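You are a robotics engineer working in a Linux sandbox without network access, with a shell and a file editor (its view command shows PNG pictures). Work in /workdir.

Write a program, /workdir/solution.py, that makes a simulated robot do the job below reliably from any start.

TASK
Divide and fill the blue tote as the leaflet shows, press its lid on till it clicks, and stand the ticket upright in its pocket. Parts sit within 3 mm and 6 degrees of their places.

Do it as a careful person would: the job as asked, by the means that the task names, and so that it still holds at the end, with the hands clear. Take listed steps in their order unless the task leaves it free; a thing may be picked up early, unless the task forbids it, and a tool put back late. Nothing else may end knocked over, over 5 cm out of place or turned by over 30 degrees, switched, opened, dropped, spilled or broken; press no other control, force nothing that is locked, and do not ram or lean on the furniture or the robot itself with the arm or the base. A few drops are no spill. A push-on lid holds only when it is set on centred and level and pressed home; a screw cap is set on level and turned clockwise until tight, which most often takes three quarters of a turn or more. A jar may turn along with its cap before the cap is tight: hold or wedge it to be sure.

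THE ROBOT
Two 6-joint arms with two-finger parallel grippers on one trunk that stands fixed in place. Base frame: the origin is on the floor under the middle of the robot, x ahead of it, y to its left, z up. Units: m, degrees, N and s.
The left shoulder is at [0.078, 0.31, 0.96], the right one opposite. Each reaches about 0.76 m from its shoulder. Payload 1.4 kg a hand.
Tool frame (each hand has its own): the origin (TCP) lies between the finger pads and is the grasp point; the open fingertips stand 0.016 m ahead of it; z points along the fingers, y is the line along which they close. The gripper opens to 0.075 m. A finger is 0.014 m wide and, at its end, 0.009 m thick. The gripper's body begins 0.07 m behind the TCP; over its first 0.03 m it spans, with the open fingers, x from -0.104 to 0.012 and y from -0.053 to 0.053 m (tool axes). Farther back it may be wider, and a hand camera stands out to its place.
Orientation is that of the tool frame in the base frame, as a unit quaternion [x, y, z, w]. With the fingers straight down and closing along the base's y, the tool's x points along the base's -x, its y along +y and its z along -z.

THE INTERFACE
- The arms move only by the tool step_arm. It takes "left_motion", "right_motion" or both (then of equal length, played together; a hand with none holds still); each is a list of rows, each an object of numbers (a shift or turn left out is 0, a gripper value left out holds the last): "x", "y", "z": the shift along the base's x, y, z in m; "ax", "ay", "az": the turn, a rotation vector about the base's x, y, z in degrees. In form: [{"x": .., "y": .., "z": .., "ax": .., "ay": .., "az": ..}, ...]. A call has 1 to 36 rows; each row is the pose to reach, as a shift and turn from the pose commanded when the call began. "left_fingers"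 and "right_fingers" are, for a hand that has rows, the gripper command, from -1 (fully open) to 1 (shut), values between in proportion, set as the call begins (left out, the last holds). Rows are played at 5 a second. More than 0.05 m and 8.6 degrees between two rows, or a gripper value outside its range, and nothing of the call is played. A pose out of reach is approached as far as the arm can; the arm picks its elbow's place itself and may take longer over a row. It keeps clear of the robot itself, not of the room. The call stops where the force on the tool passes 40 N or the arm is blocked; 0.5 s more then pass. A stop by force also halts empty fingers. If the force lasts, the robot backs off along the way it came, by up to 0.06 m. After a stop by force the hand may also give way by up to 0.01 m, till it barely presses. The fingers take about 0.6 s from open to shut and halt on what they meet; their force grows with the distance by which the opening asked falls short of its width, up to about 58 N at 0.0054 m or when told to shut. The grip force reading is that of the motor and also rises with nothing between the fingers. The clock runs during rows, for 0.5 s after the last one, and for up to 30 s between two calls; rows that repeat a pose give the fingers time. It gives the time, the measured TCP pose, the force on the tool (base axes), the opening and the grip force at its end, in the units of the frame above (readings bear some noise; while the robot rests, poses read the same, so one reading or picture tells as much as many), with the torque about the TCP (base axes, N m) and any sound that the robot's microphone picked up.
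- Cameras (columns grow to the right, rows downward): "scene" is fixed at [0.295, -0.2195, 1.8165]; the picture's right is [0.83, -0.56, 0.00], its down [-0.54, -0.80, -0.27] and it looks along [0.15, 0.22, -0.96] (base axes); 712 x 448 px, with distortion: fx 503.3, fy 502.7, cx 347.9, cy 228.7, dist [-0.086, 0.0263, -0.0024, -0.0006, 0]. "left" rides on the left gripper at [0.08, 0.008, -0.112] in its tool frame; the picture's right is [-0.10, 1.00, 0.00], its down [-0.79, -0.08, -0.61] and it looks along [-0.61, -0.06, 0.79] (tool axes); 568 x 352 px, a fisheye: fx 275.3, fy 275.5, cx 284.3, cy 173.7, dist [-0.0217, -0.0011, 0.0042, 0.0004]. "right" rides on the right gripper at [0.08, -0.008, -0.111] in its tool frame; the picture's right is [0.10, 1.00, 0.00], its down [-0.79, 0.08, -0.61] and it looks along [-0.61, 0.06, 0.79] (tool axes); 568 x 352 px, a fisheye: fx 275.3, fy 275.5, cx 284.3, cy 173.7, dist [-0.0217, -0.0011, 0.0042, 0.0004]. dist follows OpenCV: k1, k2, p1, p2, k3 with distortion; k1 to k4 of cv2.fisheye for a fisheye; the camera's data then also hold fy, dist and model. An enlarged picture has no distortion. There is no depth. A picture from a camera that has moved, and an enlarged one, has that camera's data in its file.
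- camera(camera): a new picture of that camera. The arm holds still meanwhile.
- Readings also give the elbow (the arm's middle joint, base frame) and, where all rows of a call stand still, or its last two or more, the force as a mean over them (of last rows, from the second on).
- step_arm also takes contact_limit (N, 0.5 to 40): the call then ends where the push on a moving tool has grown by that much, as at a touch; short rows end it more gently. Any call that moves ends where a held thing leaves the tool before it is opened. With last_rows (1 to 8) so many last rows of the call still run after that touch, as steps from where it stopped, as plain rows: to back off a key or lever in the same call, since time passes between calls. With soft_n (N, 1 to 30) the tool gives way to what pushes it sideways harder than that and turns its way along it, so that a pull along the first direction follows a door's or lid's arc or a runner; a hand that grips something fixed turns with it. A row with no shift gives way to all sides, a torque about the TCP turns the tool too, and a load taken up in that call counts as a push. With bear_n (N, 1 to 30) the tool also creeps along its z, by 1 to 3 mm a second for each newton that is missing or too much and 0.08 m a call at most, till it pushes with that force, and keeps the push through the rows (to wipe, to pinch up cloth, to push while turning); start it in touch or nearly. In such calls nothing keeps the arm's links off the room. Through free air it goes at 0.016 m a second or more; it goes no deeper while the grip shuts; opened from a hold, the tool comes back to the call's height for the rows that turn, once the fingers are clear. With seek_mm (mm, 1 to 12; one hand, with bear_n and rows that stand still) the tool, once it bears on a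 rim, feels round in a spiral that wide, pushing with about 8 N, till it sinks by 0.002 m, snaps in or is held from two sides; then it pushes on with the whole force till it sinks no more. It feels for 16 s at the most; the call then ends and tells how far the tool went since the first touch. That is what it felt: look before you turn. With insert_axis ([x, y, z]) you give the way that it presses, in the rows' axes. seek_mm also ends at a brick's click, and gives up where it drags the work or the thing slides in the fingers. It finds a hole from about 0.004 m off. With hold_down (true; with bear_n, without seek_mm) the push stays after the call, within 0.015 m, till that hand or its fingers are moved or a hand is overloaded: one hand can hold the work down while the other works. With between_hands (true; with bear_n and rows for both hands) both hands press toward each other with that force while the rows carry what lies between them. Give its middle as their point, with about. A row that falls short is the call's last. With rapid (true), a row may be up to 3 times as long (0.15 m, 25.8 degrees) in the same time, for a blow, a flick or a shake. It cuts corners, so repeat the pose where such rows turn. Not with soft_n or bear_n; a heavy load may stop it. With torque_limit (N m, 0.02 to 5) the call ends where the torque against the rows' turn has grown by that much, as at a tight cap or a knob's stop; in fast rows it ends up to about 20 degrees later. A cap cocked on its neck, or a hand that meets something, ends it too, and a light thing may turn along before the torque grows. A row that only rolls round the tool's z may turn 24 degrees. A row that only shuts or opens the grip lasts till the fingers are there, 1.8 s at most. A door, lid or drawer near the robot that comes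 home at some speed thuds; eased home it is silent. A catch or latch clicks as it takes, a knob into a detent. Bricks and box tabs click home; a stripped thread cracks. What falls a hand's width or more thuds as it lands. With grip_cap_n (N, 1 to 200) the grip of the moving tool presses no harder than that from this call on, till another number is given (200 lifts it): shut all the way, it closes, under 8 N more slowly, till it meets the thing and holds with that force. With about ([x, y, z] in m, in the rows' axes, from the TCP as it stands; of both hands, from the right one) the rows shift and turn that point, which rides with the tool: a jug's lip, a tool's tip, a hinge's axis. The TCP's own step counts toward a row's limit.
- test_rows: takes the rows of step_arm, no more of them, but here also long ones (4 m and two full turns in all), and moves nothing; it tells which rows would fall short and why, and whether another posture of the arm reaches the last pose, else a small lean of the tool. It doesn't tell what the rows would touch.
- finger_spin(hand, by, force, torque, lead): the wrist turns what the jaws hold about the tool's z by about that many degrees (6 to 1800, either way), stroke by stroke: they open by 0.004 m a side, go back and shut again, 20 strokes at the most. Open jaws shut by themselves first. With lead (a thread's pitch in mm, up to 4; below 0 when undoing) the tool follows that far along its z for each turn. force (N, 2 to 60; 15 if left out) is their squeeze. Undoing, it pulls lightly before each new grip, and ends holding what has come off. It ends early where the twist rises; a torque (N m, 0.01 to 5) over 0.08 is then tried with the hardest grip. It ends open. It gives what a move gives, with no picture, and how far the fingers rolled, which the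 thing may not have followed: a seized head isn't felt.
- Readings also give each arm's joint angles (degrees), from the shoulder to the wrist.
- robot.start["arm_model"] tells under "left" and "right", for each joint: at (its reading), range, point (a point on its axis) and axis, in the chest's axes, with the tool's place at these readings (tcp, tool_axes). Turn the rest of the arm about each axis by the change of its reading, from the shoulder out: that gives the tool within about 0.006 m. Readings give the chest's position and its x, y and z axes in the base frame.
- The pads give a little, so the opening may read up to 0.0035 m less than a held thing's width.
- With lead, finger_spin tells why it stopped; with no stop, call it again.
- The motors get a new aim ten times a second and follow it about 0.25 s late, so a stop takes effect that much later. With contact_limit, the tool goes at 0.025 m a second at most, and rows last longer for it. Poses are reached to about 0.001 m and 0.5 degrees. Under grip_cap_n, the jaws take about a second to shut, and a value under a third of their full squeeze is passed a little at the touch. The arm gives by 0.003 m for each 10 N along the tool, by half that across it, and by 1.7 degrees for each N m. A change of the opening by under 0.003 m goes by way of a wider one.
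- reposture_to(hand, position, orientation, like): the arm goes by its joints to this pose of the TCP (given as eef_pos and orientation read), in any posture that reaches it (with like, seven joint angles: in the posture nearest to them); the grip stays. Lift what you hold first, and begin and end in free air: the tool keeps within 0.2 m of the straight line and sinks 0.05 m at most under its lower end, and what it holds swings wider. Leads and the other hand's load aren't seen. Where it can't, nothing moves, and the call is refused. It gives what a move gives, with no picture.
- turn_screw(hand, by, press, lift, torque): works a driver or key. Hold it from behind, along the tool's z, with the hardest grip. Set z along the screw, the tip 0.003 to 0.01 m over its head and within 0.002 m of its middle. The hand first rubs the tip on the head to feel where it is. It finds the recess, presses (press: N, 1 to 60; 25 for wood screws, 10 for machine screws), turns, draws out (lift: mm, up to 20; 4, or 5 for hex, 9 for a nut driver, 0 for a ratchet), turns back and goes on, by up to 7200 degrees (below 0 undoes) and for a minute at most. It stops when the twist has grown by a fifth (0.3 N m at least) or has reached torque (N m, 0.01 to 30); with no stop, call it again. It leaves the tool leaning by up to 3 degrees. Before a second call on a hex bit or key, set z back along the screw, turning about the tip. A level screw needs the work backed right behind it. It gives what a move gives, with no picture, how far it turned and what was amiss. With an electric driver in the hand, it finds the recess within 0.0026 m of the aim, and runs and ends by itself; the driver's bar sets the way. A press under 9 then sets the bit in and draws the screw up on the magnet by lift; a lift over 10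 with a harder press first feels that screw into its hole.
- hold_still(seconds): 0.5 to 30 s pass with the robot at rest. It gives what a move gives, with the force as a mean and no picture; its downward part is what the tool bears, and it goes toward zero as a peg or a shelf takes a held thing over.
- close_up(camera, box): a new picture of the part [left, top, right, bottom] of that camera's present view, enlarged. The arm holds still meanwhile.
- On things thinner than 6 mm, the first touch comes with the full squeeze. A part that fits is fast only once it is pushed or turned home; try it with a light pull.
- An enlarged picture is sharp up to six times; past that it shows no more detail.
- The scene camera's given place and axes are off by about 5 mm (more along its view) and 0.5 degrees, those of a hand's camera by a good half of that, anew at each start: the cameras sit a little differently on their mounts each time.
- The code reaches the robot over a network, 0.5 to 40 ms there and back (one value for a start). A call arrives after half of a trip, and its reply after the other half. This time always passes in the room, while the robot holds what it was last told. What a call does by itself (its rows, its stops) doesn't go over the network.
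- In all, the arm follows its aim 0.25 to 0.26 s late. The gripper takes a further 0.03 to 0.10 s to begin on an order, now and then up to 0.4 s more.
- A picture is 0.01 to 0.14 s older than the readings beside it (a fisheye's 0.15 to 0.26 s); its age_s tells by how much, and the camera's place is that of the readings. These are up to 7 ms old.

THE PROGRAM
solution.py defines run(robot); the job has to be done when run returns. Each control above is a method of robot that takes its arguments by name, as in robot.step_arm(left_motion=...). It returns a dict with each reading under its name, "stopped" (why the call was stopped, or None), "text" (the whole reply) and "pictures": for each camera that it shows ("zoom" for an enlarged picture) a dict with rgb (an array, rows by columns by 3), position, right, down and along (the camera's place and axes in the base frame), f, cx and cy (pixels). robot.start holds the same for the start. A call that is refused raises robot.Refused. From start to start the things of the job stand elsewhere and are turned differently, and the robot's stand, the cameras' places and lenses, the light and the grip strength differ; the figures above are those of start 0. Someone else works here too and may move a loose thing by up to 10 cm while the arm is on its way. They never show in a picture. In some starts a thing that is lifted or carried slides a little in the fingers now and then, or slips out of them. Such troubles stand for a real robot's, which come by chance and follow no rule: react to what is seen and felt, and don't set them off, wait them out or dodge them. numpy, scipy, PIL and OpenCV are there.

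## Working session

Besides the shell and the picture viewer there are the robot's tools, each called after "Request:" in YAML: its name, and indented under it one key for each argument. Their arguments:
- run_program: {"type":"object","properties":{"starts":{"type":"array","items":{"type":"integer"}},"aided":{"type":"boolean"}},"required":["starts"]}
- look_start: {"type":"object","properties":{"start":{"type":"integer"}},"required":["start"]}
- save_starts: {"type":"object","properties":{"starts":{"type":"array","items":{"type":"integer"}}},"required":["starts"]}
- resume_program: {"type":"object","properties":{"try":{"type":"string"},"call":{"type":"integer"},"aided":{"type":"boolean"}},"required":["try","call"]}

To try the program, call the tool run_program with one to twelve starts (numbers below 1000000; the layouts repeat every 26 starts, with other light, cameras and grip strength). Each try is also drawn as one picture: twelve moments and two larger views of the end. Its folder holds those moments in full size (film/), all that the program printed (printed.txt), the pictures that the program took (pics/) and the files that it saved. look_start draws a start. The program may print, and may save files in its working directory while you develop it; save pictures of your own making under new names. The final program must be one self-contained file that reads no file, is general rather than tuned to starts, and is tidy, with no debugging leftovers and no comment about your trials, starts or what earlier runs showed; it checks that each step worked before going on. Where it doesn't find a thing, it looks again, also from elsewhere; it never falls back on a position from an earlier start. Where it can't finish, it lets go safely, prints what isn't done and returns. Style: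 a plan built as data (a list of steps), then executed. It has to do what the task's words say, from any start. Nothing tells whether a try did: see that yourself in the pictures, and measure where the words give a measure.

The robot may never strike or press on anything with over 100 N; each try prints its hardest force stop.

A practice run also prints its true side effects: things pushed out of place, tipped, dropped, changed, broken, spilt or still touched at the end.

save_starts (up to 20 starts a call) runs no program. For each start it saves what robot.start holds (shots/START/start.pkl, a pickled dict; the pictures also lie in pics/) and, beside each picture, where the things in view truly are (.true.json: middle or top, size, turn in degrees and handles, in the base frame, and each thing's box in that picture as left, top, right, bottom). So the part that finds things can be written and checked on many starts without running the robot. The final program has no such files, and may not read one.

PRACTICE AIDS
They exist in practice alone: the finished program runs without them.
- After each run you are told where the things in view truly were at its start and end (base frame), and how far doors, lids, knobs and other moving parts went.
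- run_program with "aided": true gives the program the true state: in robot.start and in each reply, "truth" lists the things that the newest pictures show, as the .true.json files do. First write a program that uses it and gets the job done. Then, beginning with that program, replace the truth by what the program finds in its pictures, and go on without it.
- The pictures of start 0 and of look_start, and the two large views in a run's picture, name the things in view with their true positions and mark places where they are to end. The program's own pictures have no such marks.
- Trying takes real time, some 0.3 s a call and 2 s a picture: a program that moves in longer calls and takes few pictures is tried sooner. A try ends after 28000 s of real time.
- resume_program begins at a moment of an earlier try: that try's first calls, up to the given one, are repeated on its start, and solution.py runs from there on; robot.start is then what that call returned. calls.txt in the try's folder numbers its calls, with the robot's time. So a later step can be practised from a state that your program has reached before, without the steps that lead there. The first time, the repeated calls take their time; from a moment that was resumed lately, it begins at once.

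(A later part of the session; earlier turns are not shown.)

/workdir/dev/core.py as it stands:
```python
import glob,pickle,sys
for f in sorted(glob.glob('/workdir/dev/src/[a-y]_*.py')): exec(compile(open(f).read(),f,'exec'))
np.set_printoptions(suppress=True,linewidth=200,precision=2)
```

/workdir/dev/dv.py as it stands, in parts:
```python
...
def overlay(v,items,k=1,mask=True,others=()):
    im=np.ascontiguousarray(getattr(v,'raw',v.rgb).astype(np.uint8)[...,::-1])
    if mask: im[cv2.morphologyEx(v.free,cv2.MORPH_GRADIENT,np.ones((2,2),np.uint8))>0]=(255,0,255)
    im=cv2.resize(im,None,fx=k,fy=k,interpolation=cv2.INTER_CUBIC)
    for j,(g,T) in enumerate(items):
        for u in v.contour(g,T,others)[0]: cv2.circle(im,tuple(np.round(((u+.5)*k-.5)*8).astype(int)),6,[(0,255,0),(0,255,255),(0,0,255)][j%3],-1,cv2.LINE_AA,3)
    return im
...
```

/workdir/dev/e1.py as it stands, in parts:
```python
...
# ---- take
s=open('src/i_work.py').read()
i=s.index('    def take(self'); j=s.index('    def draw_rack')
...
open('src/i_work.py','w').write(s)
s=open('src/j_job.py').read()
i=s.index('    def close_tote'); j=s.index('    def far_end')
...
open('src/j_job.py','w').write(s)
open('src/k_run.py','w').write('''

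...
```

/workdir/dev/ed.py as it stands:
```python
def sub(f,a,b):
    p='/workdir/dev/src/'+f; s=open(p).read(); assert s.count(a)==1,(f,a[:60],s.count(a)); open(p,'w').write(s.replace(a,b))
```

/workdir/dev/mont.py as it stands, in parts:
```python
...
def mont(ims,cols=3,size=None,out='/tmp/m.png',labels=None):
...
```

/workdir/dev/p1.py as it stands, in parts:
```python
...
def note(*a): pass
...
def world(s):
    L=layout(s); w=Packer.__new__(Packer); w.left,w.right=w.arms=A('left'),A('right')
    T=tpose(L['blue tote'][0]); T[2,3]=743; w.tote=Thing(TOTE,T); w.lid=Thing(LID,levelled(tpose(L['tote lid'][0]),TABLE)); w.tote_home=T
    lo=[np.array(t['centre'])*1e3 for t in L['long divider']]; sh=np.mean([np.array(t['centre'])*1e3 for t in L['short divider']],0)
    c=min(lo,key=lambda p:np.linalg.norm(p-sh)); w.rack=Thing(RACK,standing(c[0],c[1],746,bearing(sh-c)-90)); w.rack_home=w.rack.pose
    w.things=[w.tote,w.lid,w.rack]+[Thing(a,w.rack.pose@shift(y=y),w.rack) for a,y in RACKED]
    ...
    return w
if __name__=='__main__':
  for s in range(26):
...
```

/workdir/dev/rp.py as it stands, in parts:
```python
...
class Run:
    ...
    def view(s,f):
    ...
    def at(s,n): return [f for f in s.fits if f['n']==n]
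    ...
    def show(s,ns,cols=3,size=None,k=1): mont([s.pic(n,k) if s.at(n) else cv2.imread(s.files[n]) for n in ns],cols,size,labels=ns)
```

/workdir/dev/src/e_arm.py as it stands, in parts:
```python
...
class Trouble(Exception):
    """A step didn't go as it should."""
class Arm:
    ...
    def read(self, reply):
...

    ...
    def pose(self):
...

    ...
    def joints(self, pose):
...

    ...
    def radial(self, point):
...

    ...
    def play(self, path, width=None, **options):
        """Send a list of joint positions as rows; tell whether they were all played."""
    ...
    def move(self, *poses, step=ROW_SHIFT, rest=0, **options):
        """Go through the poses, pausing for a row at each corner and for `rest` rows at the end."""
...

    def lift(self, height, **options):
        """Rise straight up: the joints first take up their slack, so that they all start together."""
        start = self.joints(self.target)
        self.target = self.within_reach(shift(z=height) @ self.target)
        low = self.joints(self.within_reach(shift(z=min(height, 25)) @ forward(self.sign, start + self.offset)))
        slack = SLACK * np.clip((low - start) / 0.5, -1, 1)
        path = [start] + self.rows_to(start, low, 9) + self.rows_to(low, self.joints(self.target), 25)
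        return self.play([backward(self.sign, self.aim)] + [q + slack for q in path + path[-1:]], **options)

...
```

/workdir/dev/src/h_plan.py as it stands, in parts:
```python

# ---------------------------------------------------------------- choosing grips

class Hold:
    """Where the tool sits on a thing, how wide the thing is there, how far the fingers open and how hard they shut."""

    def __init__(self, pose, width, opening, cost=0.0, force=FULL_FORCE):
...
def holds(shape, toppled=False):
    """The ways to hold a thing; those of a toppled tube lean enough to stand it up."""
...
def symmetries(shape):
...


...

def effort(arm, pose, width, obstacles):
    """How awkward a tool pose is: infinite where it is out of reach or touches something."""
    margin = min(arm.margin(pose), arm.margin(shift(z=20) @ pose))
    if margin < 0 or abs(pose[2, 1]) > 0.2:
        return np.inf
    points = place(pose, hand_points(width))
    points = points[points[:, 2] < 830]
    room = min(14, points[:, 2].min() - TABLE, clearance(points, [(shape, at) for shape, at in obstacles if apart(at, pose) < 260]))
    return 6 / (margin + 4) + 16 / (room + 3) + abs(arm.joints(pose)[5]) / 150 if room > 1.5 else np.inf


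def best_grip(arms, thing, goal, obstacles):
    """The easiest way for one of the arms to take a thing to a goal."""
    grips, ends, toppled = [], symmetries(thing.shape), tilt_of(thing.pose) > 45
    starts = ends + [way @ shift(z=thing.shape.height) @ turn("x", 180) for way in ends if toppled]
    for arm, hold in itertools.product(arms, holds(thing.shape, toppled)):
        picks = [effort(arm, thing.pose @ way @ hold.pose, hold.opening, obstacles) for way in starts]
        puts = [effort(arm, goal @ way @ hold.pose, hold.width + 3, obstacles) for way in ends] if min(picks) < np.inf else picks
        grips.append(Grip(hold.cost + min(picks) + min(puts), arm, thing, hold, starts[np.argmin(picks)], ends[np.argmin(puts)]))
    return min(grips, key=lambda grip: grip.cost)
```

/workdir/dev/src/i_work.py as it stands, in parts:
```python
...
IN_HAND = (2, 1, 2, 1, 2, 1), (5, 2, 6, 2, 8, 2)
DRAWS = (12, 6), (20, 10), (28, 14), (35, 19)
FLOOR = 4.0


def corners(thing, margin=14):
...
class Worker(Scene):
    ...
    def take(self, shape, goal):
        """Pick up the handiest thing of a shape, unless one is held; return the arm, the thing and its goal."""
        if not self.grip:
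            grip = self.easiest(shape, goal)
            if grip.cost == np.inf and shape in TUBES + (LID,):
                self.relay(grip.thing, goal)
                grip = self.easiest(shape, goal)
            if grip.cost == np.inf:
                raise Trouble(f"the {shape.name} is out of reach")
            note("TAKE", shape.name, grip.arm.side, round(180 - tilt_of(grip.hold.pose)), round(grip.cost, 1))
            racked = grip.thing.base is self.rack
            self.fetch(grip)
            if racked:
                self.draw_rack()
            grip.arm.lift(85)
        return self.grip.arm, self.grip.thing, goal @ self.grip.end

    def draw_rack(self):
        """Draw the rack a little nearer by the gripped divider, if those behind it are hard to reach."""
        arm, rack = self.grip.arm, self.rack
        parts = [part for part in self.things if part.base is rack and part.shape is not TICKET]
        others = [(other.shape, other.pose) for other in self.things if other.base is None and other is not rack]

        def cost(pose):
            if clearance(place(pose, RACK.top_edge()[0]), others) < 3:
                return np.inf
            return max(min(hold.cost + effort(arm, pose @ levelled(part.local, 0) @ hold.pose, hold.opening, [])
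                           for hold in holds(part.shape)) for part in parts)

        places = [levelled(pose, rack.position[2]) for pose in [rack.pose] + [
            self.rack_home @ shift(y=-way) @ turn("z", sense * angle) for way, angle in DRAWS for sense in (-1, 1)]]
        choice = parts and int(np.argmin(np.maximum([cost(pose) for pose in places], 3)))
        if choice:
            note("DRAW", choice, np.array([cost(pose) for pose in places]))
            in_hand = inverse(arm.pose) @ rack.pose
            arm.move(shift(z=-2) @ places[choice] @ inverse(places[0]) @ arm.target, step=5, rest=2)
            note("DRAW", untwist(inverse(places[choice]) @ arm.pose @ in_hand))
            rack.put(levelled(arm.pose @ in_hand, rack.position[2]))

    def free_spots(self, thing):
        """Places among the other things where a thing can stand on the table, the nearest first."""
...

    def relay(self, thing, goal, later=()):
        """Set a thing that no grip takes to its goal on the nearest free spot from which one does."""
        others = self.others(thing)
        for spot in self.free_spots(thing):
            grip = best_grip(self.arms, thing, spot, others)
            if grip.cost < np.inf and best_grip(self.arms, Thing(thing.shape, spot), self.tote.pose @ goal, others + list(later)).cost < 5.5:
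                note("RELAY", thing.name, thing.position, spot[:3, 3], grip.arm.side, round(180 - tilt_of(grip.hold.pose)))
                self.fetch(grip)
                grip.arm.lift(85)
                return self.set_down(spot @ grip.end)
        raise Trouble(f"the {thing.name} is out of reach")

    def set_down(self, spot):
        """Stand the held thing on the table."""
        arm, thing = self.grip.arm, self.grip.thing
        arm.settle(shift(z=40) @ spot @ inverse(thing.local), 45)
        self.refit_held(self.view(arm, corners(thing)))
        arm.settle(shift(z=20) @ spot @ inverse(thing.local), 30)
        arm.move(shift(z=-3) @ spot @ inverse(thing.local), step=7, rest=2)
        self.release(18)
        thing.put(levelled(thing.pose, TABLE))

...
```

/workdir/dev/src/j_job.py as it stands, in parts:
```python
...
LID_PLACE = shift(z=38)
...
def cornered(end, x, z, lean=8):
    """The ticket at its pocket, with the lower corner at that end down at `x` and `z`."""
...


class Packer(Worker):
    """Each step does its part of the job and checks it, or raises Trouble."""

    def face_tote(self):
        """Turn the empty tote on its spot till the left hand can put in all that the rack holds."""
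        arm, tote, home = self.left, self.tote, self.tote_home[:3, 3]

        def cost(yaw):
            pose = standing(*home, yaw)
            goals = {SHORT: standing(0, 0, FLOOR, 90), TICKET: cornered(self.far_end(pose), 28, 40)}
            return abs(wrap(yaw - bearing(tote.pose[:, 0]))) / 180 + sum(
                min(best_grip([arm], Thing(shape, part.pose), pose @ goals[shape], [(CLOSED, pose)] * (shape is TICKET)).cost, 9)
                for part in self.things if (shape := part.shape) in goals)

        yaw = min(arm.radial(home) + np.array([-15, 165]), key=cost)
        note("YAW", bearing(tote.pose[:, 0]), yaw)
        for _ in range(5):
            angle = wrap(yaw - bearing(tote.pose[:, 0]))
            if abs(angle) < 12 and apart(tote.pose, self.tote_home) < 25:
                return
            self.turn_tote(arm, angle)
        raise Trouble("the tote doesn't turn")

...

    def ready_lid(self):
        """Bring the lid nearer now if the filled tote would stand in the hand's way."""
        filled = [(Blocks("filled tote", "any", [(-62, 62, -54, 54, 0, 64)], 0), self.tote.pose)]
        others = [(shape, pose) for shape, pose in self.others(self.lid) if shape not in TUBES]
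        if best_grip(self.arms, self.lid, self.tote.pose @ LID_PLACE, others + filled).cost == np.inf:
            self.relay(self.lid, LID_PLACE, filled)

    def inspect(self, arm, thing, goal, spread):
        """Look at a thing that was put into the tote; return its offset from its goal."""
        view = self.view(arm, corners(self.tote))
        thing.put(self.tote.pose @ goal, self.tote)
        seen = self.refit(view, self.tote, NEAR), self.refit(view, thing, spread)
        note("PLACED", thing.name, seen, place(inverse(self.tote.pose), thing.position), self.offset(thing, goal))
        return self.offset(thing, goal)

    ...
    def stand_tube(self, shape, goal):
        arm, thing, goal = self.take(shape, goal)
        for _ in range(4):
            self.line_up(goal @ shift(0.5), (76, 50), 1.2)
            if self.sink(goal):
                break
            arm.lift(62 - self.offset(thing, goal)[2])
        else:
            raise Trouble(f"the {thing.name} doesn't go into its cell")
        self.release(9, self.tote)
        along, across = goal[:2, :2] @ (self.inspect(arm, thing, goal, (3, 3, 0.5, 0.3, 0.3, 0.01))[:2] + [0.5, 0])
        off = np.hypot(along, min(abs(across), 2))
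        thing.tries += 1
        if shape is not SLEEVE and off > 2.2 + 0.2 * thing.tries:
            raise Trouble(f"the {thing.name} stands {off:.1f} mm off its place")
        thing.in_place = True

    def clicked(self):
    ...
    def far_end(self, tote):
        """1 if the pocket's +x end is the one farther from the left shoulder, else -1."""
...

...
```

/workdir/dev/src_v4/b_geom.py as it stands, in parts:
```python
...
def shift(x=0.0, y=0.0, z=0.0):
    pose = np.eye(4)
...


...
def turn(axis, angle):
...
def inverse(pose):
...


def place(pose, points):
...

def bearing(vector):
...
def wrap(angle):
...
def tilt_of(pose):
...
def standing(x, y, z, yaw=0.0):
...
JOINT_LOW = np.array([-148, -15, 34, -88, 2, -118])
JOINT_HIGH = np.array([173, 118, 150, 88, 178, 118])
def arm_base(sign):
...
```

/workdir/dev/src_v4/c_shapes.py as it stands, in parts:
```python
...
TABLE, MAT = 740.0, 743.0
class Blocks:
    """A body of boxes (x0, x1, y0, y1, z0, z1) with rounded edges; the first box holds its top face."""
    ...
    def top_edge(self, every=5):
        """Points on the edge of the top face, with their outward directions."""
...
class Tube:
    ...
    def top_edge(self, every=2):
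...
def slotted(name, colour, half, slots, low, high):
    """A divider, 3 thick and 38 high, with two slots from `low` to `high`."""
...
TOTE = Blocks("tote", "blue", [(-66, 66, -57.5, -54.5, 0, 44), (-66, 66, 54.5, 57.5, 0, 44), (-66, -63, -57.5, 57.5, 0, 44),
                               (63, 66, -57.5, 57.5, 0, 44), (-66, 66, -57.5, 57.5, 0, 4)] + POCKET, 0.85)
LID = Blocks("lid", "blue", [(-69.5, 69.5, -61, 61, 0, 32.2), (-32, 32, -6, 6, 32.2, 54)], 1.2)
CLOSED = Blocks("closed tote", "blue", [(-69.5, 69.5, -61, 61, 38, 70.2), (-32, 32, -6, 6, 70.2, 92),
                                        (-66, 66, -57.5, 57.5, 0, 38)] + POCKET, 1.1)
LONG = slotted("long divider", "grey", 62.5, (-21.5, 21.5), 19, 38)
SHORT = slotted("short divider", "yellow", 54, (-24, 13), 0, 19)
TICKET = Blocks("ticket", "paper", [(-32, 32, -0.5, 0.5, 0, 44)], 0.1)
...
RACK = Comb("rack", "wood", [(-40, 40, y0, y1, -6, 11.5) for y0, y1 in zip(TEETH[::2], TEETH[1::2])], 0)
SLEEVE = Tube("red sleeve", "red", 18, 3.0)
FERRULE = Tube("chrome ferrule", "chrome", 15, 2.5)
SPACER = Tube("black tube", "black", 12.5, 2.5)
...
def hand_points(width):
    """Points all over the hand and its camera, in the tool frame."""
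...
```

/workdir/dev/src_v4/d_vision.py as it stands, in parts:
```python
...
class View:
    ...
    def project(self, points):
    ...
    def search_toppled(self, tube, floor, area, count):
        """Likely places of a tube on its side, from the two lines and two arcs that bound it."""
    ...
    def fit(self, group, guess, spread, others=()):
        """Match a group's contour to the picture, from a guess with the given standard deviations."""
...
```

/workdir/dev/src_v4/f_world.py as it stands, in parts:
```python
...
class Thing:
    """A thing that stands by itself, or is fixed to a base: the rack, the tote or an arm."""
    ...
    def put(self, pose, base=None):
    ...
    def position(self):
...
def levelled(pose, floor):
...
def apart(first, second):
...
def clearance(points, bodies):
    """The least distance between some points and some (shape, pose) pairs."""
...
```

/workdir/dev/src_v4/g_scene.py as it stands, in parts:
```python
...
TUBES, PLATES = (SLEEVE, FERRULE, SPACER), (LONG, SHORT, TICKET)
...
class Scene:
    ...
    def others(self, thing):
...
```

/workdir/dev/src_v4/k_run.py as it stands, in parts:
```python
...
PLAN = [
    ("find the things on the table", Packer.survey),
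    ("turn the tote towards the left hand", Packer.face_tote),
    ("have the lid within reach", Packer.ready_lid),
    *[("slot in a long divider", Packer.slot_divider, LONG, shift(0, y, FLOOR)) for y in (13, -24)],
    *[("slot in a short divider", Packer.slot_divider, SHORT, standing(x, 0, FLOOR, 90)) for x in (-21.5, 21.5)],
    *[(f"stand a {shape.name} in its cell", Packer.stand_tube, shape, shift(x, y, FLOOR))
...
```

```bash
cd /workdir/dev; cat > p2.py <<'E'
from p1 import *
import time
def why(arm,pose,width,obstacles):
    margin = min(arm.margin(pose), arm.margin(shift(z=20) @ pose))
    if margin<0:
        q=arm.joints(pose); return 'j%d'%np.argmin(np.minimum(q-JOINT_LOW,JOINT_HIGH-q))
    pts=place(pose,hand_points(width)); pts=pts[pts[:,2]<830]
    c=[(clearance(pts,[o]),o[0].name[:3]) for o in obstacles]; c=min(c); return '%s%.1f'%(c[1],c[0]) if c[0]<14 else 'ok'
if __name__=='__main__':
    w=world(55); w.tote.put(standing(384,50,743,-49))
    tubes=lambda s:[t for t in w.things if t.shape is s]
    for t,x in zip(tubes(SLEEVE),(0,-43,43)): t.put(w.tote.pose@shift(x,34.5,4),w.tote); t.in_place=True
    C=sorted(tubes(FERRULE),key=lambda t:-t.position[0])
    for t,x in zip(C[:2],(0,-43)): t.put(w.tote.pose@shift(x,-5.5,4),w.tote); t.in_place=True
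    t=C[2]; goal=w.tote.pose@shift(43,-5.5,4); print(t.position,goal[:3,3])
    for arm in w.arms:
        print(arm.side,arm.radial(goal[:,3]))
        for h in holds(FERRULE)[:3]:
            print(' put',[why(arm,goal@way@h.pose,h.width+3,w.others(t)) for way in symmetries(FERRULE)])
        print(' pick',[why(arm,t.pose@way@h.pose,h.opening,w.others(t)) for way in symmetries(FERRULE)])
    t0=time.time(); print(best_grip(w.arms,t,goal,w.others(t)).cost,time.time()-t0)
    w=world(52); w.tote.put(standing(443,-1,743,-53)); w.lid.put(standing(633,-5,740,-92))
    for s,y in ((SLEEVE, 34.5), (FERRULE, -5.5), (SPACER, -40)):
        for t,x in zip(tubes(s),(0,-43,43)): t.put(w.tote.pose@shift(x,y,4),w.tote)
    for arm in w.arms:
        for h in holds(LID): print(arm.side,h.width,round(180-tilt_of(h.pose)),[why(arm,w.lid.pose@way@h.pose,h.opening,w.others(w.lid)) for way in symmetries(LID)],[why(arm,w.tote.pose@LID_PLACE@way@h.pose,h.width+3,w.others(w.lid)) for way in symmetries(LID)])
E
python3 p2.py
```

```text
[ 316. -196.  740.] [408.06  13.94 747.  ]
left -39.41586392347014
 put ['red-3.5', 'red-4.7', 'red-3.6', 'red-0.9', 'chr2.2', 'chr1.2', 'chr2.5', 'chr1.0', 'chr0.5', 'j5', 'j5', 'j5', 'j5', 'j5', 'j5', 'j5', 'j5', 'j5', 'chr2.5', 'chr1.2', 'chr2.2', 'red1.5', 'red-2.1', 'red-4.4']
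 put ['red-3.5', 'red-4.7', 'red-3.2', 'red-0.5', 'chr1.7', 'chr1.1', 'chr2.5', 'chr1.0', 'j5', 'j5', 'j5', 'j5', 'j5', 'j5', 'j5', 'j5', 'j5', 'j5', 'chr2.5', 'chr1.1', 'chr1.7', 'red0.9', 'red-2.2', 'red-4.5']
 put ['red-3.5', 'red-4.7', 'red-3.4', 'red-0.0', 'chr1.4', 'chr1.1', 'chr2.5', 'chr1.0', 'j5', 'j5', 'j5', 'j5', 'j5', 'j5', 'j5', 'j5', 'j5', 'j5', 'chr2.5', 'chr1.1', 'chr1.4', 'red0.4', 'red-2.7', 'red-4.5']
 pick ['bla13.8', 'ok', 'ok', 'ok', 'ok', 'ok', 'ok', 'ok', 'j2', 'j2', 'j2', 'j2', 'j5', 'j5', 'j5', 'j5', 'j5', 'j5', 'j5', 'j2', 'j2', 'j2', 'j2', 'ok']
right 42.04949515365557
 put ['red-3.5', 'red-4.7', 'red-3.6', 'red-0.9', 'chr2.2', 'chr1.2', 'chr2.5', 'chr1.0', 'chr0.5', 'red-0.9', 'red-3.6', 'red-4.7', 'red-3.5', 'red-4.4', 'j5', 'j5', 'j5', 'j5', 'j5', 'j5', 'j5', 'j5', 'j5', 'red-4.4']
 put ['red-3.5', 'red-4.7', 'red-3.2', 'red-0.5', 'chr1.7', 'chr1.1', 'chr2.5', 'chr1.0', 'chr0.7', 'red-0.5', 'red-3.2', 'red-4.7', 'red-3.5', 'red-4.5', 'j5', 'j5', 'j5', 'j5', 'j5', 'j5', 'j5', 'j5', 'j5', 'red-4.5']
 put ['red-3.5', 'red-4.7', 'red-3.4', 'red-0.0', 'chr1.4', 'chr1.1', 'chr2.5', 'chr1.0', 'chr1.1', 'red-0.0', 'red-3.4', 'red-4.7', 'red-3.5', 'red-4.5', 'j3', 'j5', 'j5', 'j5', 'j5', 'j5', 'j5', 'j5', 'j2', 'red-4.5']
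 pick ['j5', 'j5', 'ok', 'ok', 'ok', 'ok', 'ok', 'j2', 'j2', 'j2', 'j2', 'j2', 'bla13.1', 'ok', 'ok', 'ok', 'j5', 'j5', 'j5', 'j5', 'j5', 'j5', 'j5', 'j5']
4.590216471647106 0.739854097366333
left 64 22 ['j2', 'j5'] ['chr11.8', 'chr11.8']
left 64 28 ['j2', 'j5'] ['chr11.2', 'j3']
left 64 34 ['j2', 'j5'] ['chr10.6', 'j2']
left 64 40 ['j2', 'j5'] ['chr10.1', 'j2']
left 64 46 ['red-9.7', 'j5'] ['chr9.7', 'j3']
left 64 52 ['red-10.9', 'j5'] ['chr9.3', 'j3']
left 12 22 ['j2', 'j2'] ['chr11.8', 'j5']
left 12 28 ['j2', 'j2'] ['chr11.2', 'j5']
left 12 34 ['j2', 'j2'] ['chr10.6', 'j5']
left 12 40 ['j2', 'j2'] ['chr10.1', 'j5']
left 12 46 ['j2', 'j3'] ['chr9.7', 'j5']
left 12 52 ['j2', 'j3'] ['chr9.3', 'j5']
right 64 22 ['j2', 'j5'] ['chr11.8', 'j5']
right 64 28 ['j2', 'j5'] ['chr11.2', 'j5']
right 64 34 ['j2', 'j5'] ['chr10.6', 'j5']
right 64 40 ['j2', 'j5'] ['chr10.1', 'j5']
right 64 46 ['red-9.7', 'j5'] ['chr9.7', 'j5']
right 64 52 ['red-10.9', 'j5'] ['chr9.3', 'j5']
right 12 22 ['j2', 'j2'] ['chr11.8', 'chr11.8']
right 12 28 ['j2', 'j2'] ['chr11.2', 'chr11.2']
right 12 34 ['j2', 'j2'] ['chr10.6', 'chr10.6']
right 12 40 ['j2', 'j2'] ['chr10.1', 'chr10.1']
right 12 46 ['j3', 'j2'] ['j3', 'chr9.7']
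right 12 52 ['j3', 'j2'] ['j3', 'j3']
```

```bash
cd /workdir/dev; cat > d2.py <<'E'
from rp import *
R=Run('029_start61'); ims=[]
for n in (307,309,315):
    f=R.at(n)[0]; v=R.view(f); G=[(FERRULE,FERRULE.toppled)]
    area=np.array([[400,-100],[480,0]])
    for p in v.search_toppled(FERRULE,TABLE,area,3): print(n,'cand',p[:3,3],bearing(p[:,0]))
    best=[]
    for yaw in range(0,180,15):
      for dy in (-25,-15,-5):
        m=v.fit(G,standing(440,-44+dy,740,yaw),(5,5,4,1.5,1.5,6)); best.append(m)
    best.sort(key=lambda m:-m.score)
    for m in best[:5]: print(n,show(m.pose),'%.2f'%m.score,m.points)
    im=overlay(v,[(G,best[0].pose)],3); u=(v.project(best[0].pose[:3,3])[0]*3).astype(int); ims.append(im[max(0,u[1]-200):u[1]+200,max(0,u[0]-250):u[0]+250])
mont(ims,3)
E
python3 d2.py
```

```text
307 cand [460. -31. 740.] 72.0
307 cand [475. -52. 740.] 84.0
307 cand [469. -13. 740.] 59.99999999999999
307 [450.27 -63.62 738.76   0.15   0.65  61.49] 0.35 167
307 [432.19 -75.04 740.59   0.05  -0.47  25.83] 0.32 167
307 [443.31 -67.85 739.4    0.03  -0.16  48.73] 0.28 167
307 [444.01 -46.88 738.62   0.06   0.19  65.07] 0.27 167
307 [443.45 -56.51 740.28  -0.01   0.29  31.48] 0.26 94
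309 cand [463. -31. 740.] 48.00000000000001
309 cand [487. -34. 740.] 108.0
309 cand [466. -52. 740.] 59.99999999999999
309 [451.63 -59.88 742.     0.27  -0.07  89.85] 0.23 94
309 [446.13 -61.07 743.61   0.17  -0.33  68.24] 0.21 167
309 [450.8  -49.84 743.27   0.27  -0.36  67.83] 0.20 167
309 [444.67 -73.69 742.15   0.13  -0.15  75.57] 0.19 94
309 [451.53 -44.9  742.58   0.27   0.18  88.27] 0.18 94
315 cand [454. -25. 740.] 59.99999999999999
315 cand [466. -49. 740.] 168.0
315 cand [448.   2. 740.] 108.0
315 [441.6  -45.21 738.76  -0.04   0.02  38.55] 0.31 167
315 [446.6  -67.77 741.29   0.15  -0.21  93.45] 0.29 168
315 [444.98 -64.65 744.11   0.1   -0.49  93.67] 0.29 168
315 [444.85 -63.97 744.34   0.15  -0.77  94.86] 0.28 168
315 [440.03 -48.28 739.83   0.     0.39  64.05] 0.28 168
```

```bash
cd /workdir/dev; cat > d2.py <<'E'
from rp import *
R=Run('029_start61'); ims=[]
for n in (307,309,315):
    f=R.at(n)[0]; v=R.view(f); G=[(FERRULE,FERRULE.toppled)]
    area=np.array([[400,-100],[520,40]])
    best=[]
    for p in v.search_toppled(FERRULE,TABLE,area,1):
     for yaw in range(0,180,15):
      for dx,dy in ((0,0),(0,10),(0,-10),(-10,0),(10,0)):
        m=v.fit(G,standing(p[0,3]+dx,p[1,3]+dy,740,yaw),(5,5,4,1.5,1.5,6)); best.append(m)
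    best.sort(key=lambda m:-m.score)
    for m in best[:4]: print(n,show(m.pose),'%.2f'%m.score,m.points)
    im=overlay(v,[(G,best[0].pose)],5); u=(v.project(best[0].pose[:3,3])[0]*5).astype(int); ims.append(im[max(0,u[1]-250):u[1]+200,max(0,u[0]-300):u[0]+300])
mont(ims,3)
E
python3 d2.py
```

```text
307 [464.28 -35.83 740.49  -0.06  -0.5   64.62] 0.59 167
307 [464.18 -35.97 740.47   0.08  -0.23  64.61] 0.59 167
307 [464.27 -35.94 740.36  -0.07  -0.4   63.93] 0.59 167
307 [464.31 -36.27 739.87   0.03  -0.16  63.77] 0.59 167
309 [464.56 -34.48 741.18  -0.04   0.16  64.11] 0.53 167
309 [464.5  -34.4  741.24   0.07   0.05  64.18] 0.53 167
309 [465.13 -34.4  740.39  -0.12  -0.05  64.17] 0.52 167
309 [464.41 -34.33 741.41   0.06  -0.1   64.71] 0.52 167
315 [460.91 -33.84 737.81   0.11  -0.43  63.45] 0.51 168
315 [460.45 -32.81 738.8   -0.01  -0.78  63.84] 0.50 168
315 [460.42 -32.95 738.78   0.19  -0.64  64.68] 0.49 168
315 [458.   -30.42 739.39  -0.08  -0.69  70.96] 0.39 167
```

View /tmp/m.png

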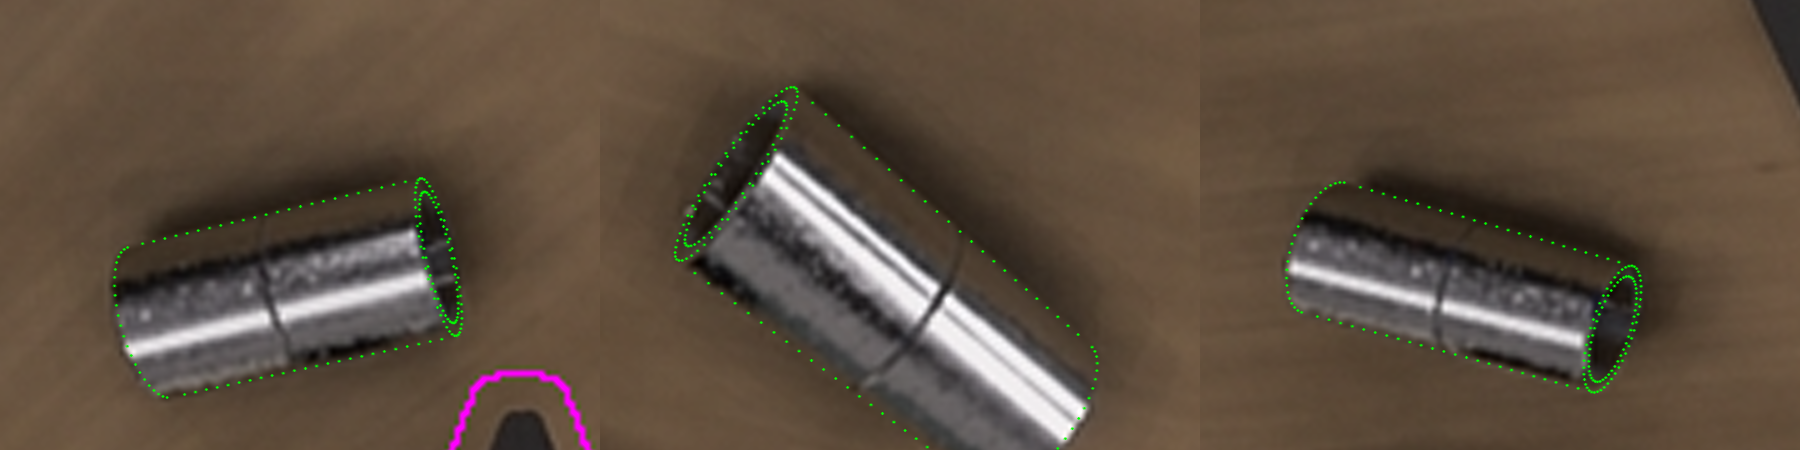

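```bash
cd /workdir/dev; python3 - <<'E'
from ed import sub
sub('e_arm.py','''    def lift(self, height''','''    def drag(self, pose):
        """Go to a pose against friction, adding to each joint's aim what it still falls short by."""
        end, extra = self.joints(pose), np.zeros(6)
        self.move(pose, step=5, rest=2)
        for _ in range(4):
            extra = np.clip(extra + 0.8 * (end - self.q), -6, 6)
            self.play([end + extra] * 3)

    def lift(self, height''')
sub('i_work.py','''            return max(min(hold.cost + effort(arm, pose @ levelled(part.local, 0) @ hold.pose''','''            return max(min(hold.cost + effort(arm, pose @ shift(y=5) @ levelled(part.local, 0) @ hold.pose''')
sub('i_work.py','''            arm.move(shift(z=-2) @ places[choice] @ inverse(places[0]) @ arm.target, step=5, rest=2)
''','''            arm.drag(places[choice] @ inverse(places[0]) @ arm.pose)
''')
sub('j_job.py','''mm off its place")
''','''mm off its place")
        thing.put(self.tote.pose @ goal, self.tote)
''')
sub('j_job.py','''        if best_grip(self.arms, self.lid, self.tote.pose @ LID_PLACE, others + filled).cost == np.inf:
            self.relay(self.lid, LID_PLACE, filled)
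''','''        if best_grip(self.arms, self.lid, self.tote.pose @ LID_PLACE, others + filled, RESERVE).cost == np.inf:
            self.relay(self.lid, LID_PLACE, filled)
''')
sub('h_plan.py','''def effort(arm, pose, width, obstacles):
    """How awkward a tool pose is: infinite where it is out of reach or touches something."""
    margin = min(arm.margin(pose), arm.margin(shift(z=20) @ pose))
''','''def effort(arm, pose, width, obstacles, reserve=0):
    """How awkward a tool pose is: infinite where it is out of reach or touches something, or is within `reserve` degrees of a joint's end."""
    margin = min(arm.margin(pose), arm.margin(shift(z=20) @ pose)) - reserve
''')
sub('h_plan.py','def best_grip(arms, thing, goal, obstacles):','def best_grip(arms, thing, goal, obstacles, reserve=0):')
sub('h_plan.py','hold.opening, obstacles) for way in starts]','hold.opening, obstacles, reserve) for way in starts]')
sub('h_plan.py','if room > 1.5 else','if room > 0.8 else')
sub('h_plan.py','# ---------------------------------------------------------------- choosing grips\n','# ---------------------------------------------------------------- choosing grips\n\nRESERVE = 4\n\n')
s=open('src/i_work.py').read()
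a=s.index('    def relay('); b=s.index('    def set_down')
s=s[:a]+'''    def relay(self, thing, goal, later=()):
        """Set a thing that no grip takes to its goal on the nearest free spot from which one easily does."""
        others, ways = self.others(thing), []
        for spot in self.free_spots(thing):
            grip = best_grip(self.arms, thing, spot, others)
            if grip.cost < np.inf:
                onward = best_grip(self.arms, Thing(thing.shape, spot), self.tote.pose @ goal, others + list(later), 1.5 * RESERVE)
                ways.append((onward.cost + grip.cost / 10, grip, spot))
                if onward.cost < 5.5 or len(ways) > 40:
                    break
        cost, grip, spot = min(ways, key=lambda way: way[0], default=(np.inf, None, None))
        if cost == np.inf:
            raise Trouble(f"the {thing.name} is out of reach")
        note("RELAY", thing.name, thing.position, spot[:3, 3], grip.arm.side, round(180 - tilt_of(grip.hold.pose)))
        self.fetch(grip)
        grip.arm.lift(85)
        self.set_down(spot @ grip.end)

'''+s[b:]
open('src/i_work.py','w').write(s)
E
cat > p3.py <<'E'
from p1 import *
import time
rng=None
class A2(A):
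    def lift(s,h): pass
    def drag(s,pose): s.q=s.joints(shift(*rng.normal(0,2,2))@pose)
class Sim(Packer):
    def fetch(s,grip):
        t=grip.thing; t.put(t.pose@grip.start,t.base); grip.arm.q=grip.arm.joints(t.pose@grip.hold.pose); grip.arm.target=grip.arm.pose; t.put(t.pose,grip.arm); s.grip=grip
    def set_down(s,spot): t=s.grip.thing; t.put(spot@standing(*rng.normal(0,4,2),0,rng.normal(0,2))); s.grip=None
    def turn_tote(s,arm,angle): s.tote.put(standing(*s.tote_home[:2,3]+rng.normal(0,5,2),743,bearing(s.tote.pose[:,0])+angle+rng.normal(0,4)))
    def put(s,shape,goal):
        arm,t,goal=s.take(shape,goal); t.put(s.tote.pose@goal,s.tote); t.in_place=True; s.cost=s.grip.cost; s.grip=None
def disturb(w,shape):
    ts=[t for t in w.things if t.shape is shape and t.base is None]
    t=ts[rng.integers(len(ts))]
    for _ in range(50):
        a=rng.uniform(0,6.28); p=shift(*rng.uniform(40,100)*np.array([np.cos(a),np.sin(a)]))@t.pose
        if clearance(place(p,t.shape.top_edge()[0]*[1,1,.2]),w.others(t))>20 and apart(p,w.tote.pose)>110 and w.tote_home[0,3]-90<p[0,3]<xmax and min(np.hypot(*(p[:2,3]-arm_base(k)[:2])) for k in (1,-1))<700: t.put(p); return t
if __name__=='__main__':
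  for seed in eval(sys.argv[1]):
    rng=np.random.default_rng(seed); w=world(seed); w.__class__=Sim; log=[]
    core.note=lambda *a: log.append('%s:%s'%(a[0],a[1] if a[0]=='RELAY' or len(a)>2 else '')) if a[0] in('RELAY','DRAW') and len(a)>2 else None
    for a in w.arms: a.__class__=A2; a.offset=rng.normal(0,1.2,6)
    xmax=max(t.position[0] for t in w.things)+10
    t0=time.time(); costs=[]; hit=rng.integers(4,14)
    try:
        w.face_tote(); w.ready_lid()
        for i,step in enumerate(PLAN[3:16]+[(0,0,LID,LID_PLACE)]):
            if i==hit and seed>=26: t=disturb(w,step[2]); log.append('moved:%s'%(t and (t.name,np.round(t.position[:2]))if t else None,))
            w.put(*step[2:]); costs.append(w.cost)
        w.tote.shape=CLOSED; w.things=[t for t in w.things if t.base is not w.tote]
        w.put(TICKET,cornered(w.far_end(w.tote.pose),28,20)); costs.append(w.cost); r='ok'
    except Trouble as e: r='FAIL %s step %d'%(e,len(costs))
    print(seed,r,'max %.1f@%d'%(max(costs or [0]),np.argmax(costs or [0])),log,'%ds'%(time.time()-t0),flush=True)
E
(python3 p3.py "range(0,52,2)" > /tmp/pa.txt 2>&1 & python3 p3.py "range(1,52,2)" > /tmp/pb.txt 2>&1; wait); sort -n /tmp/pa.txt /tmp/pb.txt | cut -c1-200
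```

```text
0 ok max 5.9@3 ['RELAY:lid'] 14s
1 ok max 4.9@9 [] 11s
2 ok max 5.0@9 [] 15s
3 ok max 4.7@8 [] 19s
4 ok max 4.8@8 [] 12s
5 ok max 4.8@9 [] 15s
6 ok max 4.8@9 [] 13s
7 ok max 5.4@9 [] 12s
8 ok max 4.7@2 [] 12s
9 ok max 5.3@3 ['DRAW:1'] 9s
10 FAIL the short divider is out of reach step 3 max 5.9@2 ['DRAW:3'] 0s
11 ok max 4.9@9 [] 15s
12 ok max 4.6@9 [] 17s
13 ok max 4.6@3 [] 17s
14 ok max 4.9@9 [] 16s
15 ok max 5.5@9 [] 13s
16 ok max 4.6@2 [] 15s
17 ok max 4.5@3 [] 17s
18 ok max 4.6@3 [] 15s
19 ok max 5.0@3 [] 12s
20 ok max 4.5@3 [] 16s
21 ok max 4.7@9 [] 9s
22 ok max 5.4@6 ['DRAW:2', 'RELAY:red sleeve'] 11s
23 ok max 7.0@3 ['DRAW:1'] 10s
24 ok max 5.0@3 ['DRAW:1'] 14s
25 ok max 6.0@3 ['DRAW:2'] 11s
26 FAIL the lid is out of reach step 0 max 0.0@0 [] 0s
27 ok max 5.0@9 ["moved:('chrome ferrule', array([535., -32.]))"] 14s
28 ok max 5.0@9 ["moved:('black tube', array([ 303., -160.]))"] 14s
29 ok max 4.7@8 ["moved:('black tube', array([310., 140.]))"] 19s
30 ok max 4.8@8 ["moved:('black tube', array([508., -55.]))"] 12s
31 ok max 4.8@9 ["moved:('red sleeve', array([ 467., -172.]))"] 13s
32 ok max 4.7@9 ["moved:('chrome ferrule', array([568., 279.]))"] 13s
33 ok max 5.4@9 ["moved:('red sleeve', array([ 235., -182.]))"] 13s
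34 ok max 4.7@2 ["moved:('chrome ferrule', array([402., -82.]))"] 12s
35 ok max 5.7@3 ['DRAW:1', "moved:('black tube', array([ 586., -150.]))"] 11s
36 ok max 7.6@3 ['DRAW:3', "moved:('red sleeve', array([ 625., -179.]))"] 10s
37 ok max 4.8@9 ["moved:('black tube', array([264., -47.]))"] 15s
38 ok max 4.4@9 ["moved:('chrome ferrule', array([350., -73.]))"] 16s
39 ok max 4.6@3 ["moved:('chrome ferrule', array([ 533., -312.]))"] 13s
40 ok max 4.9@9 ["moved:('red sleeve', array([ 495., -450.]))"] 14s
41 ok max 5.1@9 ["moved:('chrome ferrule', array([ 301., -294.]))"] 12s
42 ok max 4.6@2 ["moved:('black tube', array([ 391., -304.]))"] 13s
43 ok max 4.5@3 ["moved:('red sleeve', array([495., -70.]))"] 16s
44 ok max 4.6@3 ["moved:('chrome ferrule', array([ 464., -152.]))"] 13s
45 ok max 4.9@3 ["moved:('red sleeve', array([ 297., -256.]))"] 11s
46 ok max 4.6@3 ["moved:('black tube', array([445., 289.]))"] 17s
47 ok max 4.6@8 ["moved:('lid', array([600.,  29.]))"] 12s
48 ok max 5.4@6 ['DRAW:3', 'RELAY:red sleeve', "moved:('chrome ferrule', array([ 507., -170.]))"] 13s
49 ok max 6.9@3 ['DRAW:1', "moved:('red sleeve', array([467.,  25.]))"] 10s
50 ok max 5.1@3 ['DRAW:1', "moved:('red sleeve', array([506., -28.]))"] 13s
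51 ok max 5.9@3 ['DRAW:2', "moved:('red sleeve', array([ 560., -310.]))"] 9s
```

```bash
cd /workdir/dev; cat > p4.py <<'E'
from p3 import *
from p2 import why
import p3
for lay in (10,23,25,22):
    w=world(lay); w.__class__=Sim; p3.rng=np.random.default_rng(0); w.face_tote(); arm=w.left
    far=max((p for p in w.things if p.base is w.rack),key=lambda p:p.local[1,3]); print(lay,far.position,bearing(w.rack.pose[:,0]),bearing(w.tote.pose[:,0]))
    others = [(o.shape, o.pose) for o in w.things if o.base is None and o is not w.rack]
    for way in (0,12,24,35,42):
        row=[]
        for ang in (-24,-16,-8,0,8,16,24):
            P=w.rack_home@shift(y=-way)@turn('z',ang)
            g=best_grip([arm],Thing(SHORT,P@far.local),w.tote.pose@standing(21.5,0,4,90),[],2)
            row.append('%4.1f/%2d/c%2d'%(g.cost,round(180-tilt_of(g.hold.pose)),min(99,clearance(place(P,RACK.top_edge()[0]),others))))
        print('  ',way,row)
w=world(0); w.__class__=Sim; w.face_tote()
filled = [(Blocks("filled tote", "any", [(-62, 62, -54, 54, 0, 64)], 0), w.tote.pose)]
print(w.lid.position,bearing(w.lid.pose[:,0]))
for arm in w.arms:
    for h in holds(LID): print(arm.side,h.width,round(180-tilt_of(h.pose)),[why(arm,w.lid.pose@way@h.pose,h.opening,w.others(w.lid)) for way in symmetries(LID)])
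print([np.round(s[:2,3]) for s in list(w.free_spots(w.lid))[:20]])
E
python3 p4.py
```

```text
10 [638.28 315.83 746.  ] -105.38846783275898 -38.86758884007123
   0 [' 5.1/30/c36', ' inf/20/c44', ' inf/20/c53', ' inf/20/c64', ' inf/20/c73', ' inf/20/c78', ' inf/20/c81']
   12 [' 4.9/30/c37', ' 5.4/30/c45', ' inf/20/c54', ' inf/20/c64', ' inf/20/c74', ' inf/20/c81', ' inf/20/c86']
   24 [' 4.4/20/c39', ' 5.0/30/c47', ' 6.1/30/c55', ' inf/20/c65', ' inf/20/c76', ' inf/20/c85', ' inf/20/c91']
   35 [' 4.0/20/c44', ' 4.4/20/c50', ' 4.9/10/c58', ' inf/20/c67', ' inf/20/c78', ' inf/20/c88', ' inf/20/c95']
   42 [' 3.9/20/c49', ' 4.1/20/c52', ' 4.8/20/c61', ' 5.5/30/c69', ' inf/20/c79', ' inf/20/c90', ' inf/20/c98']
23 [638.   404.15 746.  ] -114.77514056883193 -28.226633871211344
   0 [' 4.4/30/c62', ' 4.6/30/c68', ' 5.4/40/c76', ' 6.2/40/c84', ' inf/20/c79', ' inf/20/c68', ' inf/20/c61']
   12 [' 4.3/30/c68', ' 4.4/30/c73', ' 4.8/30/c81', ' 5.6/40/c89', ' inf/20/c79', ' inf/20/c68', ' inf/20/c58']
   24 [' 4.0/20/c75', ' 4.4/30/c78', ' 4.5/30/c85', ' 5.5/40/c90', ' 6.1/40/c81', ' inf/20/c69', ' inf/20/c58']
   35 [' 3.8/20/c83', ' 4.1/20/c85', ' 4.5/30/c90', ' 4.7/30/c90', ' 5.4/20/c82', ' inf/20/c71', ' inf/20/c59']
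   42 [' 3.8/20/c88', ' 3.9/20/c89', ' 4.4/30/c94', ' 4.6/30/c91', ' 5.5/30/c83', ' inf/20/c73', ' inf/20/c61']
25 [623.54 357.7  746.  ] -56.725112015165074 -38.87415053847693
   0 [' inf/20/c86', ' inf/20/c82', ' inf/20/c79', ' 4.8/40/c68', ' 4.2/30/c57', ' 4.0/30/c47', ' 3.7/20/c43']
   12 [' inf/20/c74', ' inf/20/c71', ' inf/20/c70', ' 4.5/30/c68', ' 4.1/30/c57', ' 3.7/20/c45', ' 3.5/20/c37']
   24 [' inf/20/c63', ' inf/20/c60', ' 4.8/40/c58', ' 4.2/30/c58', ' 3.8/20/c59', ' 3.6/20/c46', ' 3.4/20/c36']
   35 [' inf/20/c53', ' 5.8/40/c49', ' 4.3/30/c48', ' 3.9/20/c47', ' 3.6/20/c49', ' 3.5/20/c50', ' 3.2/10/c38']
   42 [' inf/20/c46', ' 5.0/40/c42', ' 4.2/30/c41', ' 3.7/20/c41', ' 3.6/20/c42', ' 3.3/10/c45', ' 3.1/10/c40']
22 [584.05 376.96 746.  ] -80.94927832281627 -29.20847860202378
   0 [' 4.3/20/c76', ' 4.7/10/c76', ' inf/20/c69', ' inf/20/c60', ' inf/20/c49', ' 4.3/20/c37', ' 3.8/20/c29']
   12 [' 3.9/10/c76', ' 4.1/ 0/c73', ' 4.3/ 0/c67', ' 4.5/10/c60', ' 4.0/10/c50', ' 3.7/10/c39', ' 3.5/10/c27']
   24 [' 3.6/10/c71', ' 3.7/10/c69', ' 3.6/10/c66', ' 3.6/10/c60', ' 3.5/10/c52', ' 3.4/10/c43', ' 3.3/10/c31']
   35 [' 3.5/10/c66', ' 3.6/10/c66', ' 3.5/10/c64', ' 3.4/10/c60', ' 3.4/10/c53', ' 3.3/10/c46', ' 3.2/10/c36']
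   42 [' 3.5/10/c64', ' 3.5/10/c65', ' 3.5/10/c63', ' 3.4/10/c60', ' 3.3/10/c55', ' 3.3/10/c47', ' 3.2/10/c39']
[653.  -9. 740.] -92.0
left 64 22 ['j2', 'j5']
left 64 28 ['j2', 'j5']
left 64 34 ['j2', 'j5']
left 64 40 ['j2', 'j5']
left 64 46 ['j2', 'j5']
left 64 52 ['tot1.8', 'j5']
left 12 22 ['j2', 'j2']
left 12 28 ['j2', 'j2']
left 12 34 ['j2', 'j2']
left 12 40 ['j2', 'j2']
left 12 46 ['j2', 'j3']
left 12 52 ['j2', 'j3']
right 64 22 ['j2', 'j5']
right 64 28 ['j2', 'j5']
right 64 34 ['j2', 'j5']
right 64 40 ['j2', 'j5']
right 64 46 ['j2', 'j5']
right 64 52 ['tot1.8', 'j5']
right 12 22 ['j2', 'j2']
right 12 28 ['j2', 'j2']
right 12 34 ['j2', 'j2']
right 12 40 ['j2', 'j2']
right 12 46 ['j3', 'j2']
right 12 52 ['j3', 'j2']
[array([650.,  -7.]), array([650., -27.]), array([650.,  13.]), array([630.,  -7.]), array([630., -27.]), array([630.,  13.]), array([650., -47.]), array([650.,  33.]), array([630., -47.]), array([630.,  33.]), array([650., -67.]), array([650.,  53.]), array([630., -67.]), array([630.,  53.]), array([650., -87.]), array([630., -87.]), array([650.,  73.]), array([630.,  73.]), array([ 650., -107.]), array([ 630., -107.])]
```

```bash
cd /workdir/dev; python3 - <<'E'
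from ed import sub
s=open('src/j_job.py').read()
a=s.index('    def face_tote('); b=s.index('    def turn_tote')
s=s[:a]+'''    def faced(self):
        """The tote on its spot, turned so that the left hand can put in all that the rack holds."""
        arm, home = self.left, self.tote_home[:3, 3]

        def cost(pose):
            goals = {SHORT: CROSSWISE, TICKET: cornered(self.far_end(pose), 28, 40)}
            return abs(wrap(bearing(pose[:, 0]) - bearing(self.tote.pose[:, 0]))) / 180 + sum(
                min(best_grip([arm], Thing(shape, part.pose), pose @ goals[shape], [(CLOSED, pose)] * (shape is TICKET)).cost, 9)
                for part in self.things if (shape := part.shape) in goals)

        return min((standing(*home, arm.radial(home) + yaw) for yaw in (-15, 165)), key=cost)

    def ready_lid(self):
        """Bring the lid nearer now if the filled tote would stand in the hand's way."""
        tote = self.faced()
        later = [(FILLED, tote)] + [(shape, pose) for shape, pose in self.others(self.lid) if shape not in TUBES + (TOTE,)]
        if best_grip(self.arms, self.lid, tote @ LID_PLACE, later, RESERVE).cost == np.inf:
            self.relay(self.lid, tote @ LID_PLACE, later)

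    def face_tote(self):
        goal = self.faced()
        note("YAW", bearing(self.tote.pose[:, 0]), bearing(goal[:, 0]))
        for _ in range(5):
            angle = wrap(bearing(goal[:, 0]) - bearing(self.tote.pose[:, 0]))
            if abs(angle) < 12 and apart(self.tote.pose, goal) < 25:
                return
            self.turn_tote(self.left, angle)
        raise Trouble("the tote doesn't turn")

'''+s[b:]
a=s.index('    def ready_lid(',s.index('    def turn_tote')); b=s.index('    def inspect')
s=s[:a]+s[b:]
open('src/j_job.py','w').write(s)
sub('c_shapes.py','LONG = slotted(','FILLED = Blocks("filled tote", "blue", [(-62, 62, -54, 54, 0, 64), (-66, 66, -57.5, 57.5, 0, 44)], 0)\nLONG = slotted(')
sub('k_run.py','''    ("turn the tote towards the left hand", Packer.face_tote),
    ("have the lid within reach", Packer.ready_lid),
''','''    ("have the lid within reach", Packer.ready_lid),
    ("turn the tote towards the left hand", Packer.face_tote),
''')
sub('i_work.py','FLOOR = 4.0\n','FLOOR = 4.0\nCROSSWISE = standing(0, 0, FLOOR, 90)\n')
sub('i_work.py','self.relay(grip.thing, goal)','self.relay(grip.thing, self.tote.pose @ goal, self.others(grip.thing))')
sub('i_work.py','def relay(self, thing, goal, later=()):','def relay(self, thing, goal, later):')
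sub('i_work.py','self.tote.pose @ goal, others + list(later), 1.5 * RESERVE)','goal, later, 1.5 * RESERVE)')
sub('i_work.py','from which one easily does."""','from which one easily does, among the `later` bodies."""')
sub('i_work.py','''            return max(min(hold.cost + effort(arm, pose @ shift(y=5) @ levelled(part.local, 0) @ hold.pose, hold.opening, [])
                           for hold in holds(part.shape)) for part in parts)
''','''            return max(best_grip([arm], Thing(SHORT, pose @ levelled(part.local, 0)), self.tote.pose @ CROSSWISE, [], RESERVE).cost
                       for part in parts)
''')
sub('i_work.py','part.base is rack and part.shape is not TICKET]','part.base is rack and part.shape is SHORT]')
sub('i_work.py','for pose in places], 3)))','for pose in places], 5.5)))')
sub('i_work.py','DRAWS = (12, 6), (20, 10), (28, 14), (35, 19)','DRAWS = (12, 6), (20, 10), (28, 14), (35, 19), (38, 22)')
E
sed -i 's/w.face_tote(); w.ready_lid()/w.ready_lid(); w.face_tote()/' p3.py
(python3 p3.py "[0,26,52,78,104,10,36,62,88,114,130,156]" > /tmp/pa.txt 2>&1 & python3 p3.py "[22,48,23,49,75,25,51,24,9,35,101,77]" > /tmp/pb.txt 2>&1; wait); sort -n /tmp/pa.txt /tmp/pb.txt | cut -c1-200
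```

```text
0 ok max 6.0@3 ['RELAY:lid'] 12s
9 ok max 5.3@3 ['DRAW:1'] 10s
10 ok max 6.7@6 ['DRAW:7'] 12s
22 ok max 5.4@6 ['DRAW:1', 'RELAY:red sleeve'] 13s
23 ok max 6.6@3 ['DRAW:3'] 9s
24 ok max 5.0@3 ['DRAW:1'] 15s
25 FAIL the short divider is out of reach step 3 max 5.5@2 [] 0s
26 ok max 5.9@3 ['RELAY:lid', "moved:('red sleeve', array([ 490., -381.]))"] 11s
35 ok max 5.7@3 ['DRAW:1', "moved:('black tube', array([ 586., -150.]))"] 11s
36 ok max 7.6@3 ['DRAW:3', "moved:('red sleeve', array([ 625., -179.]))"] 10s
48 ok max 5.8@3 ['DRAW:1', 'RELAY:red sleeve', "moved:('chrome ferrule', array([ 507., -170.]))"] 11s
49 ok max 6.5@3 ['DRAW:3', "moved:('red sleeve', array([467.,  25.]))"] 11s
51 FAIL the short divider is out of reach step 3 max 5.4@2 [] 0s
52 FAIL the lid is out of reach step 13 max 5.9@3 ['RELAY:lid', "moved:('red sleeve', array([ 659., -346.]))"] 14s
62 ok max 7.2@3 ['DRAW:3', "moved:('chrome ferrule', array([431., -94.]))"] 10s
75 ok max 6.1@3 ['DRAW:7', "moved:('chrome ferrule', array([666.,  60.]))"] 11s
77 FAIL the short divider is out of reach step 3 max 5.6@2 [] 0s
78 FAIL the lid is out of reach step 13 max 5.9@3 ['RELAY:lid', "moved:('lid', array([639.,  21.]))"] 15s
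88 FAIL the short divider is out of reach step 3 max 6.2@2 ['DRAW:3'] 0s
101 ok max 6.4@2 ['DRAW:7', "moved:('red sleeve', array([654., -57.]))"] 10s
104 ok max 6.0@3 ['RELAY:lid', "moved:('black tube', array([ 458., -454.]))"] 14s
114 ok max 6.3@3 ['DRAW:7', "moved:('black tube', array([ 552., -207.]))"] 10s
130 ok max 6.0@3 ['RELAY:lid', "moved:('red sleeve', array([ 609., -418.]))"] 16s
156 ok max 5.8@3 ['RELAY:lid', "moved:('red sleeve', array([ 607., -416.]))"] 14s
```

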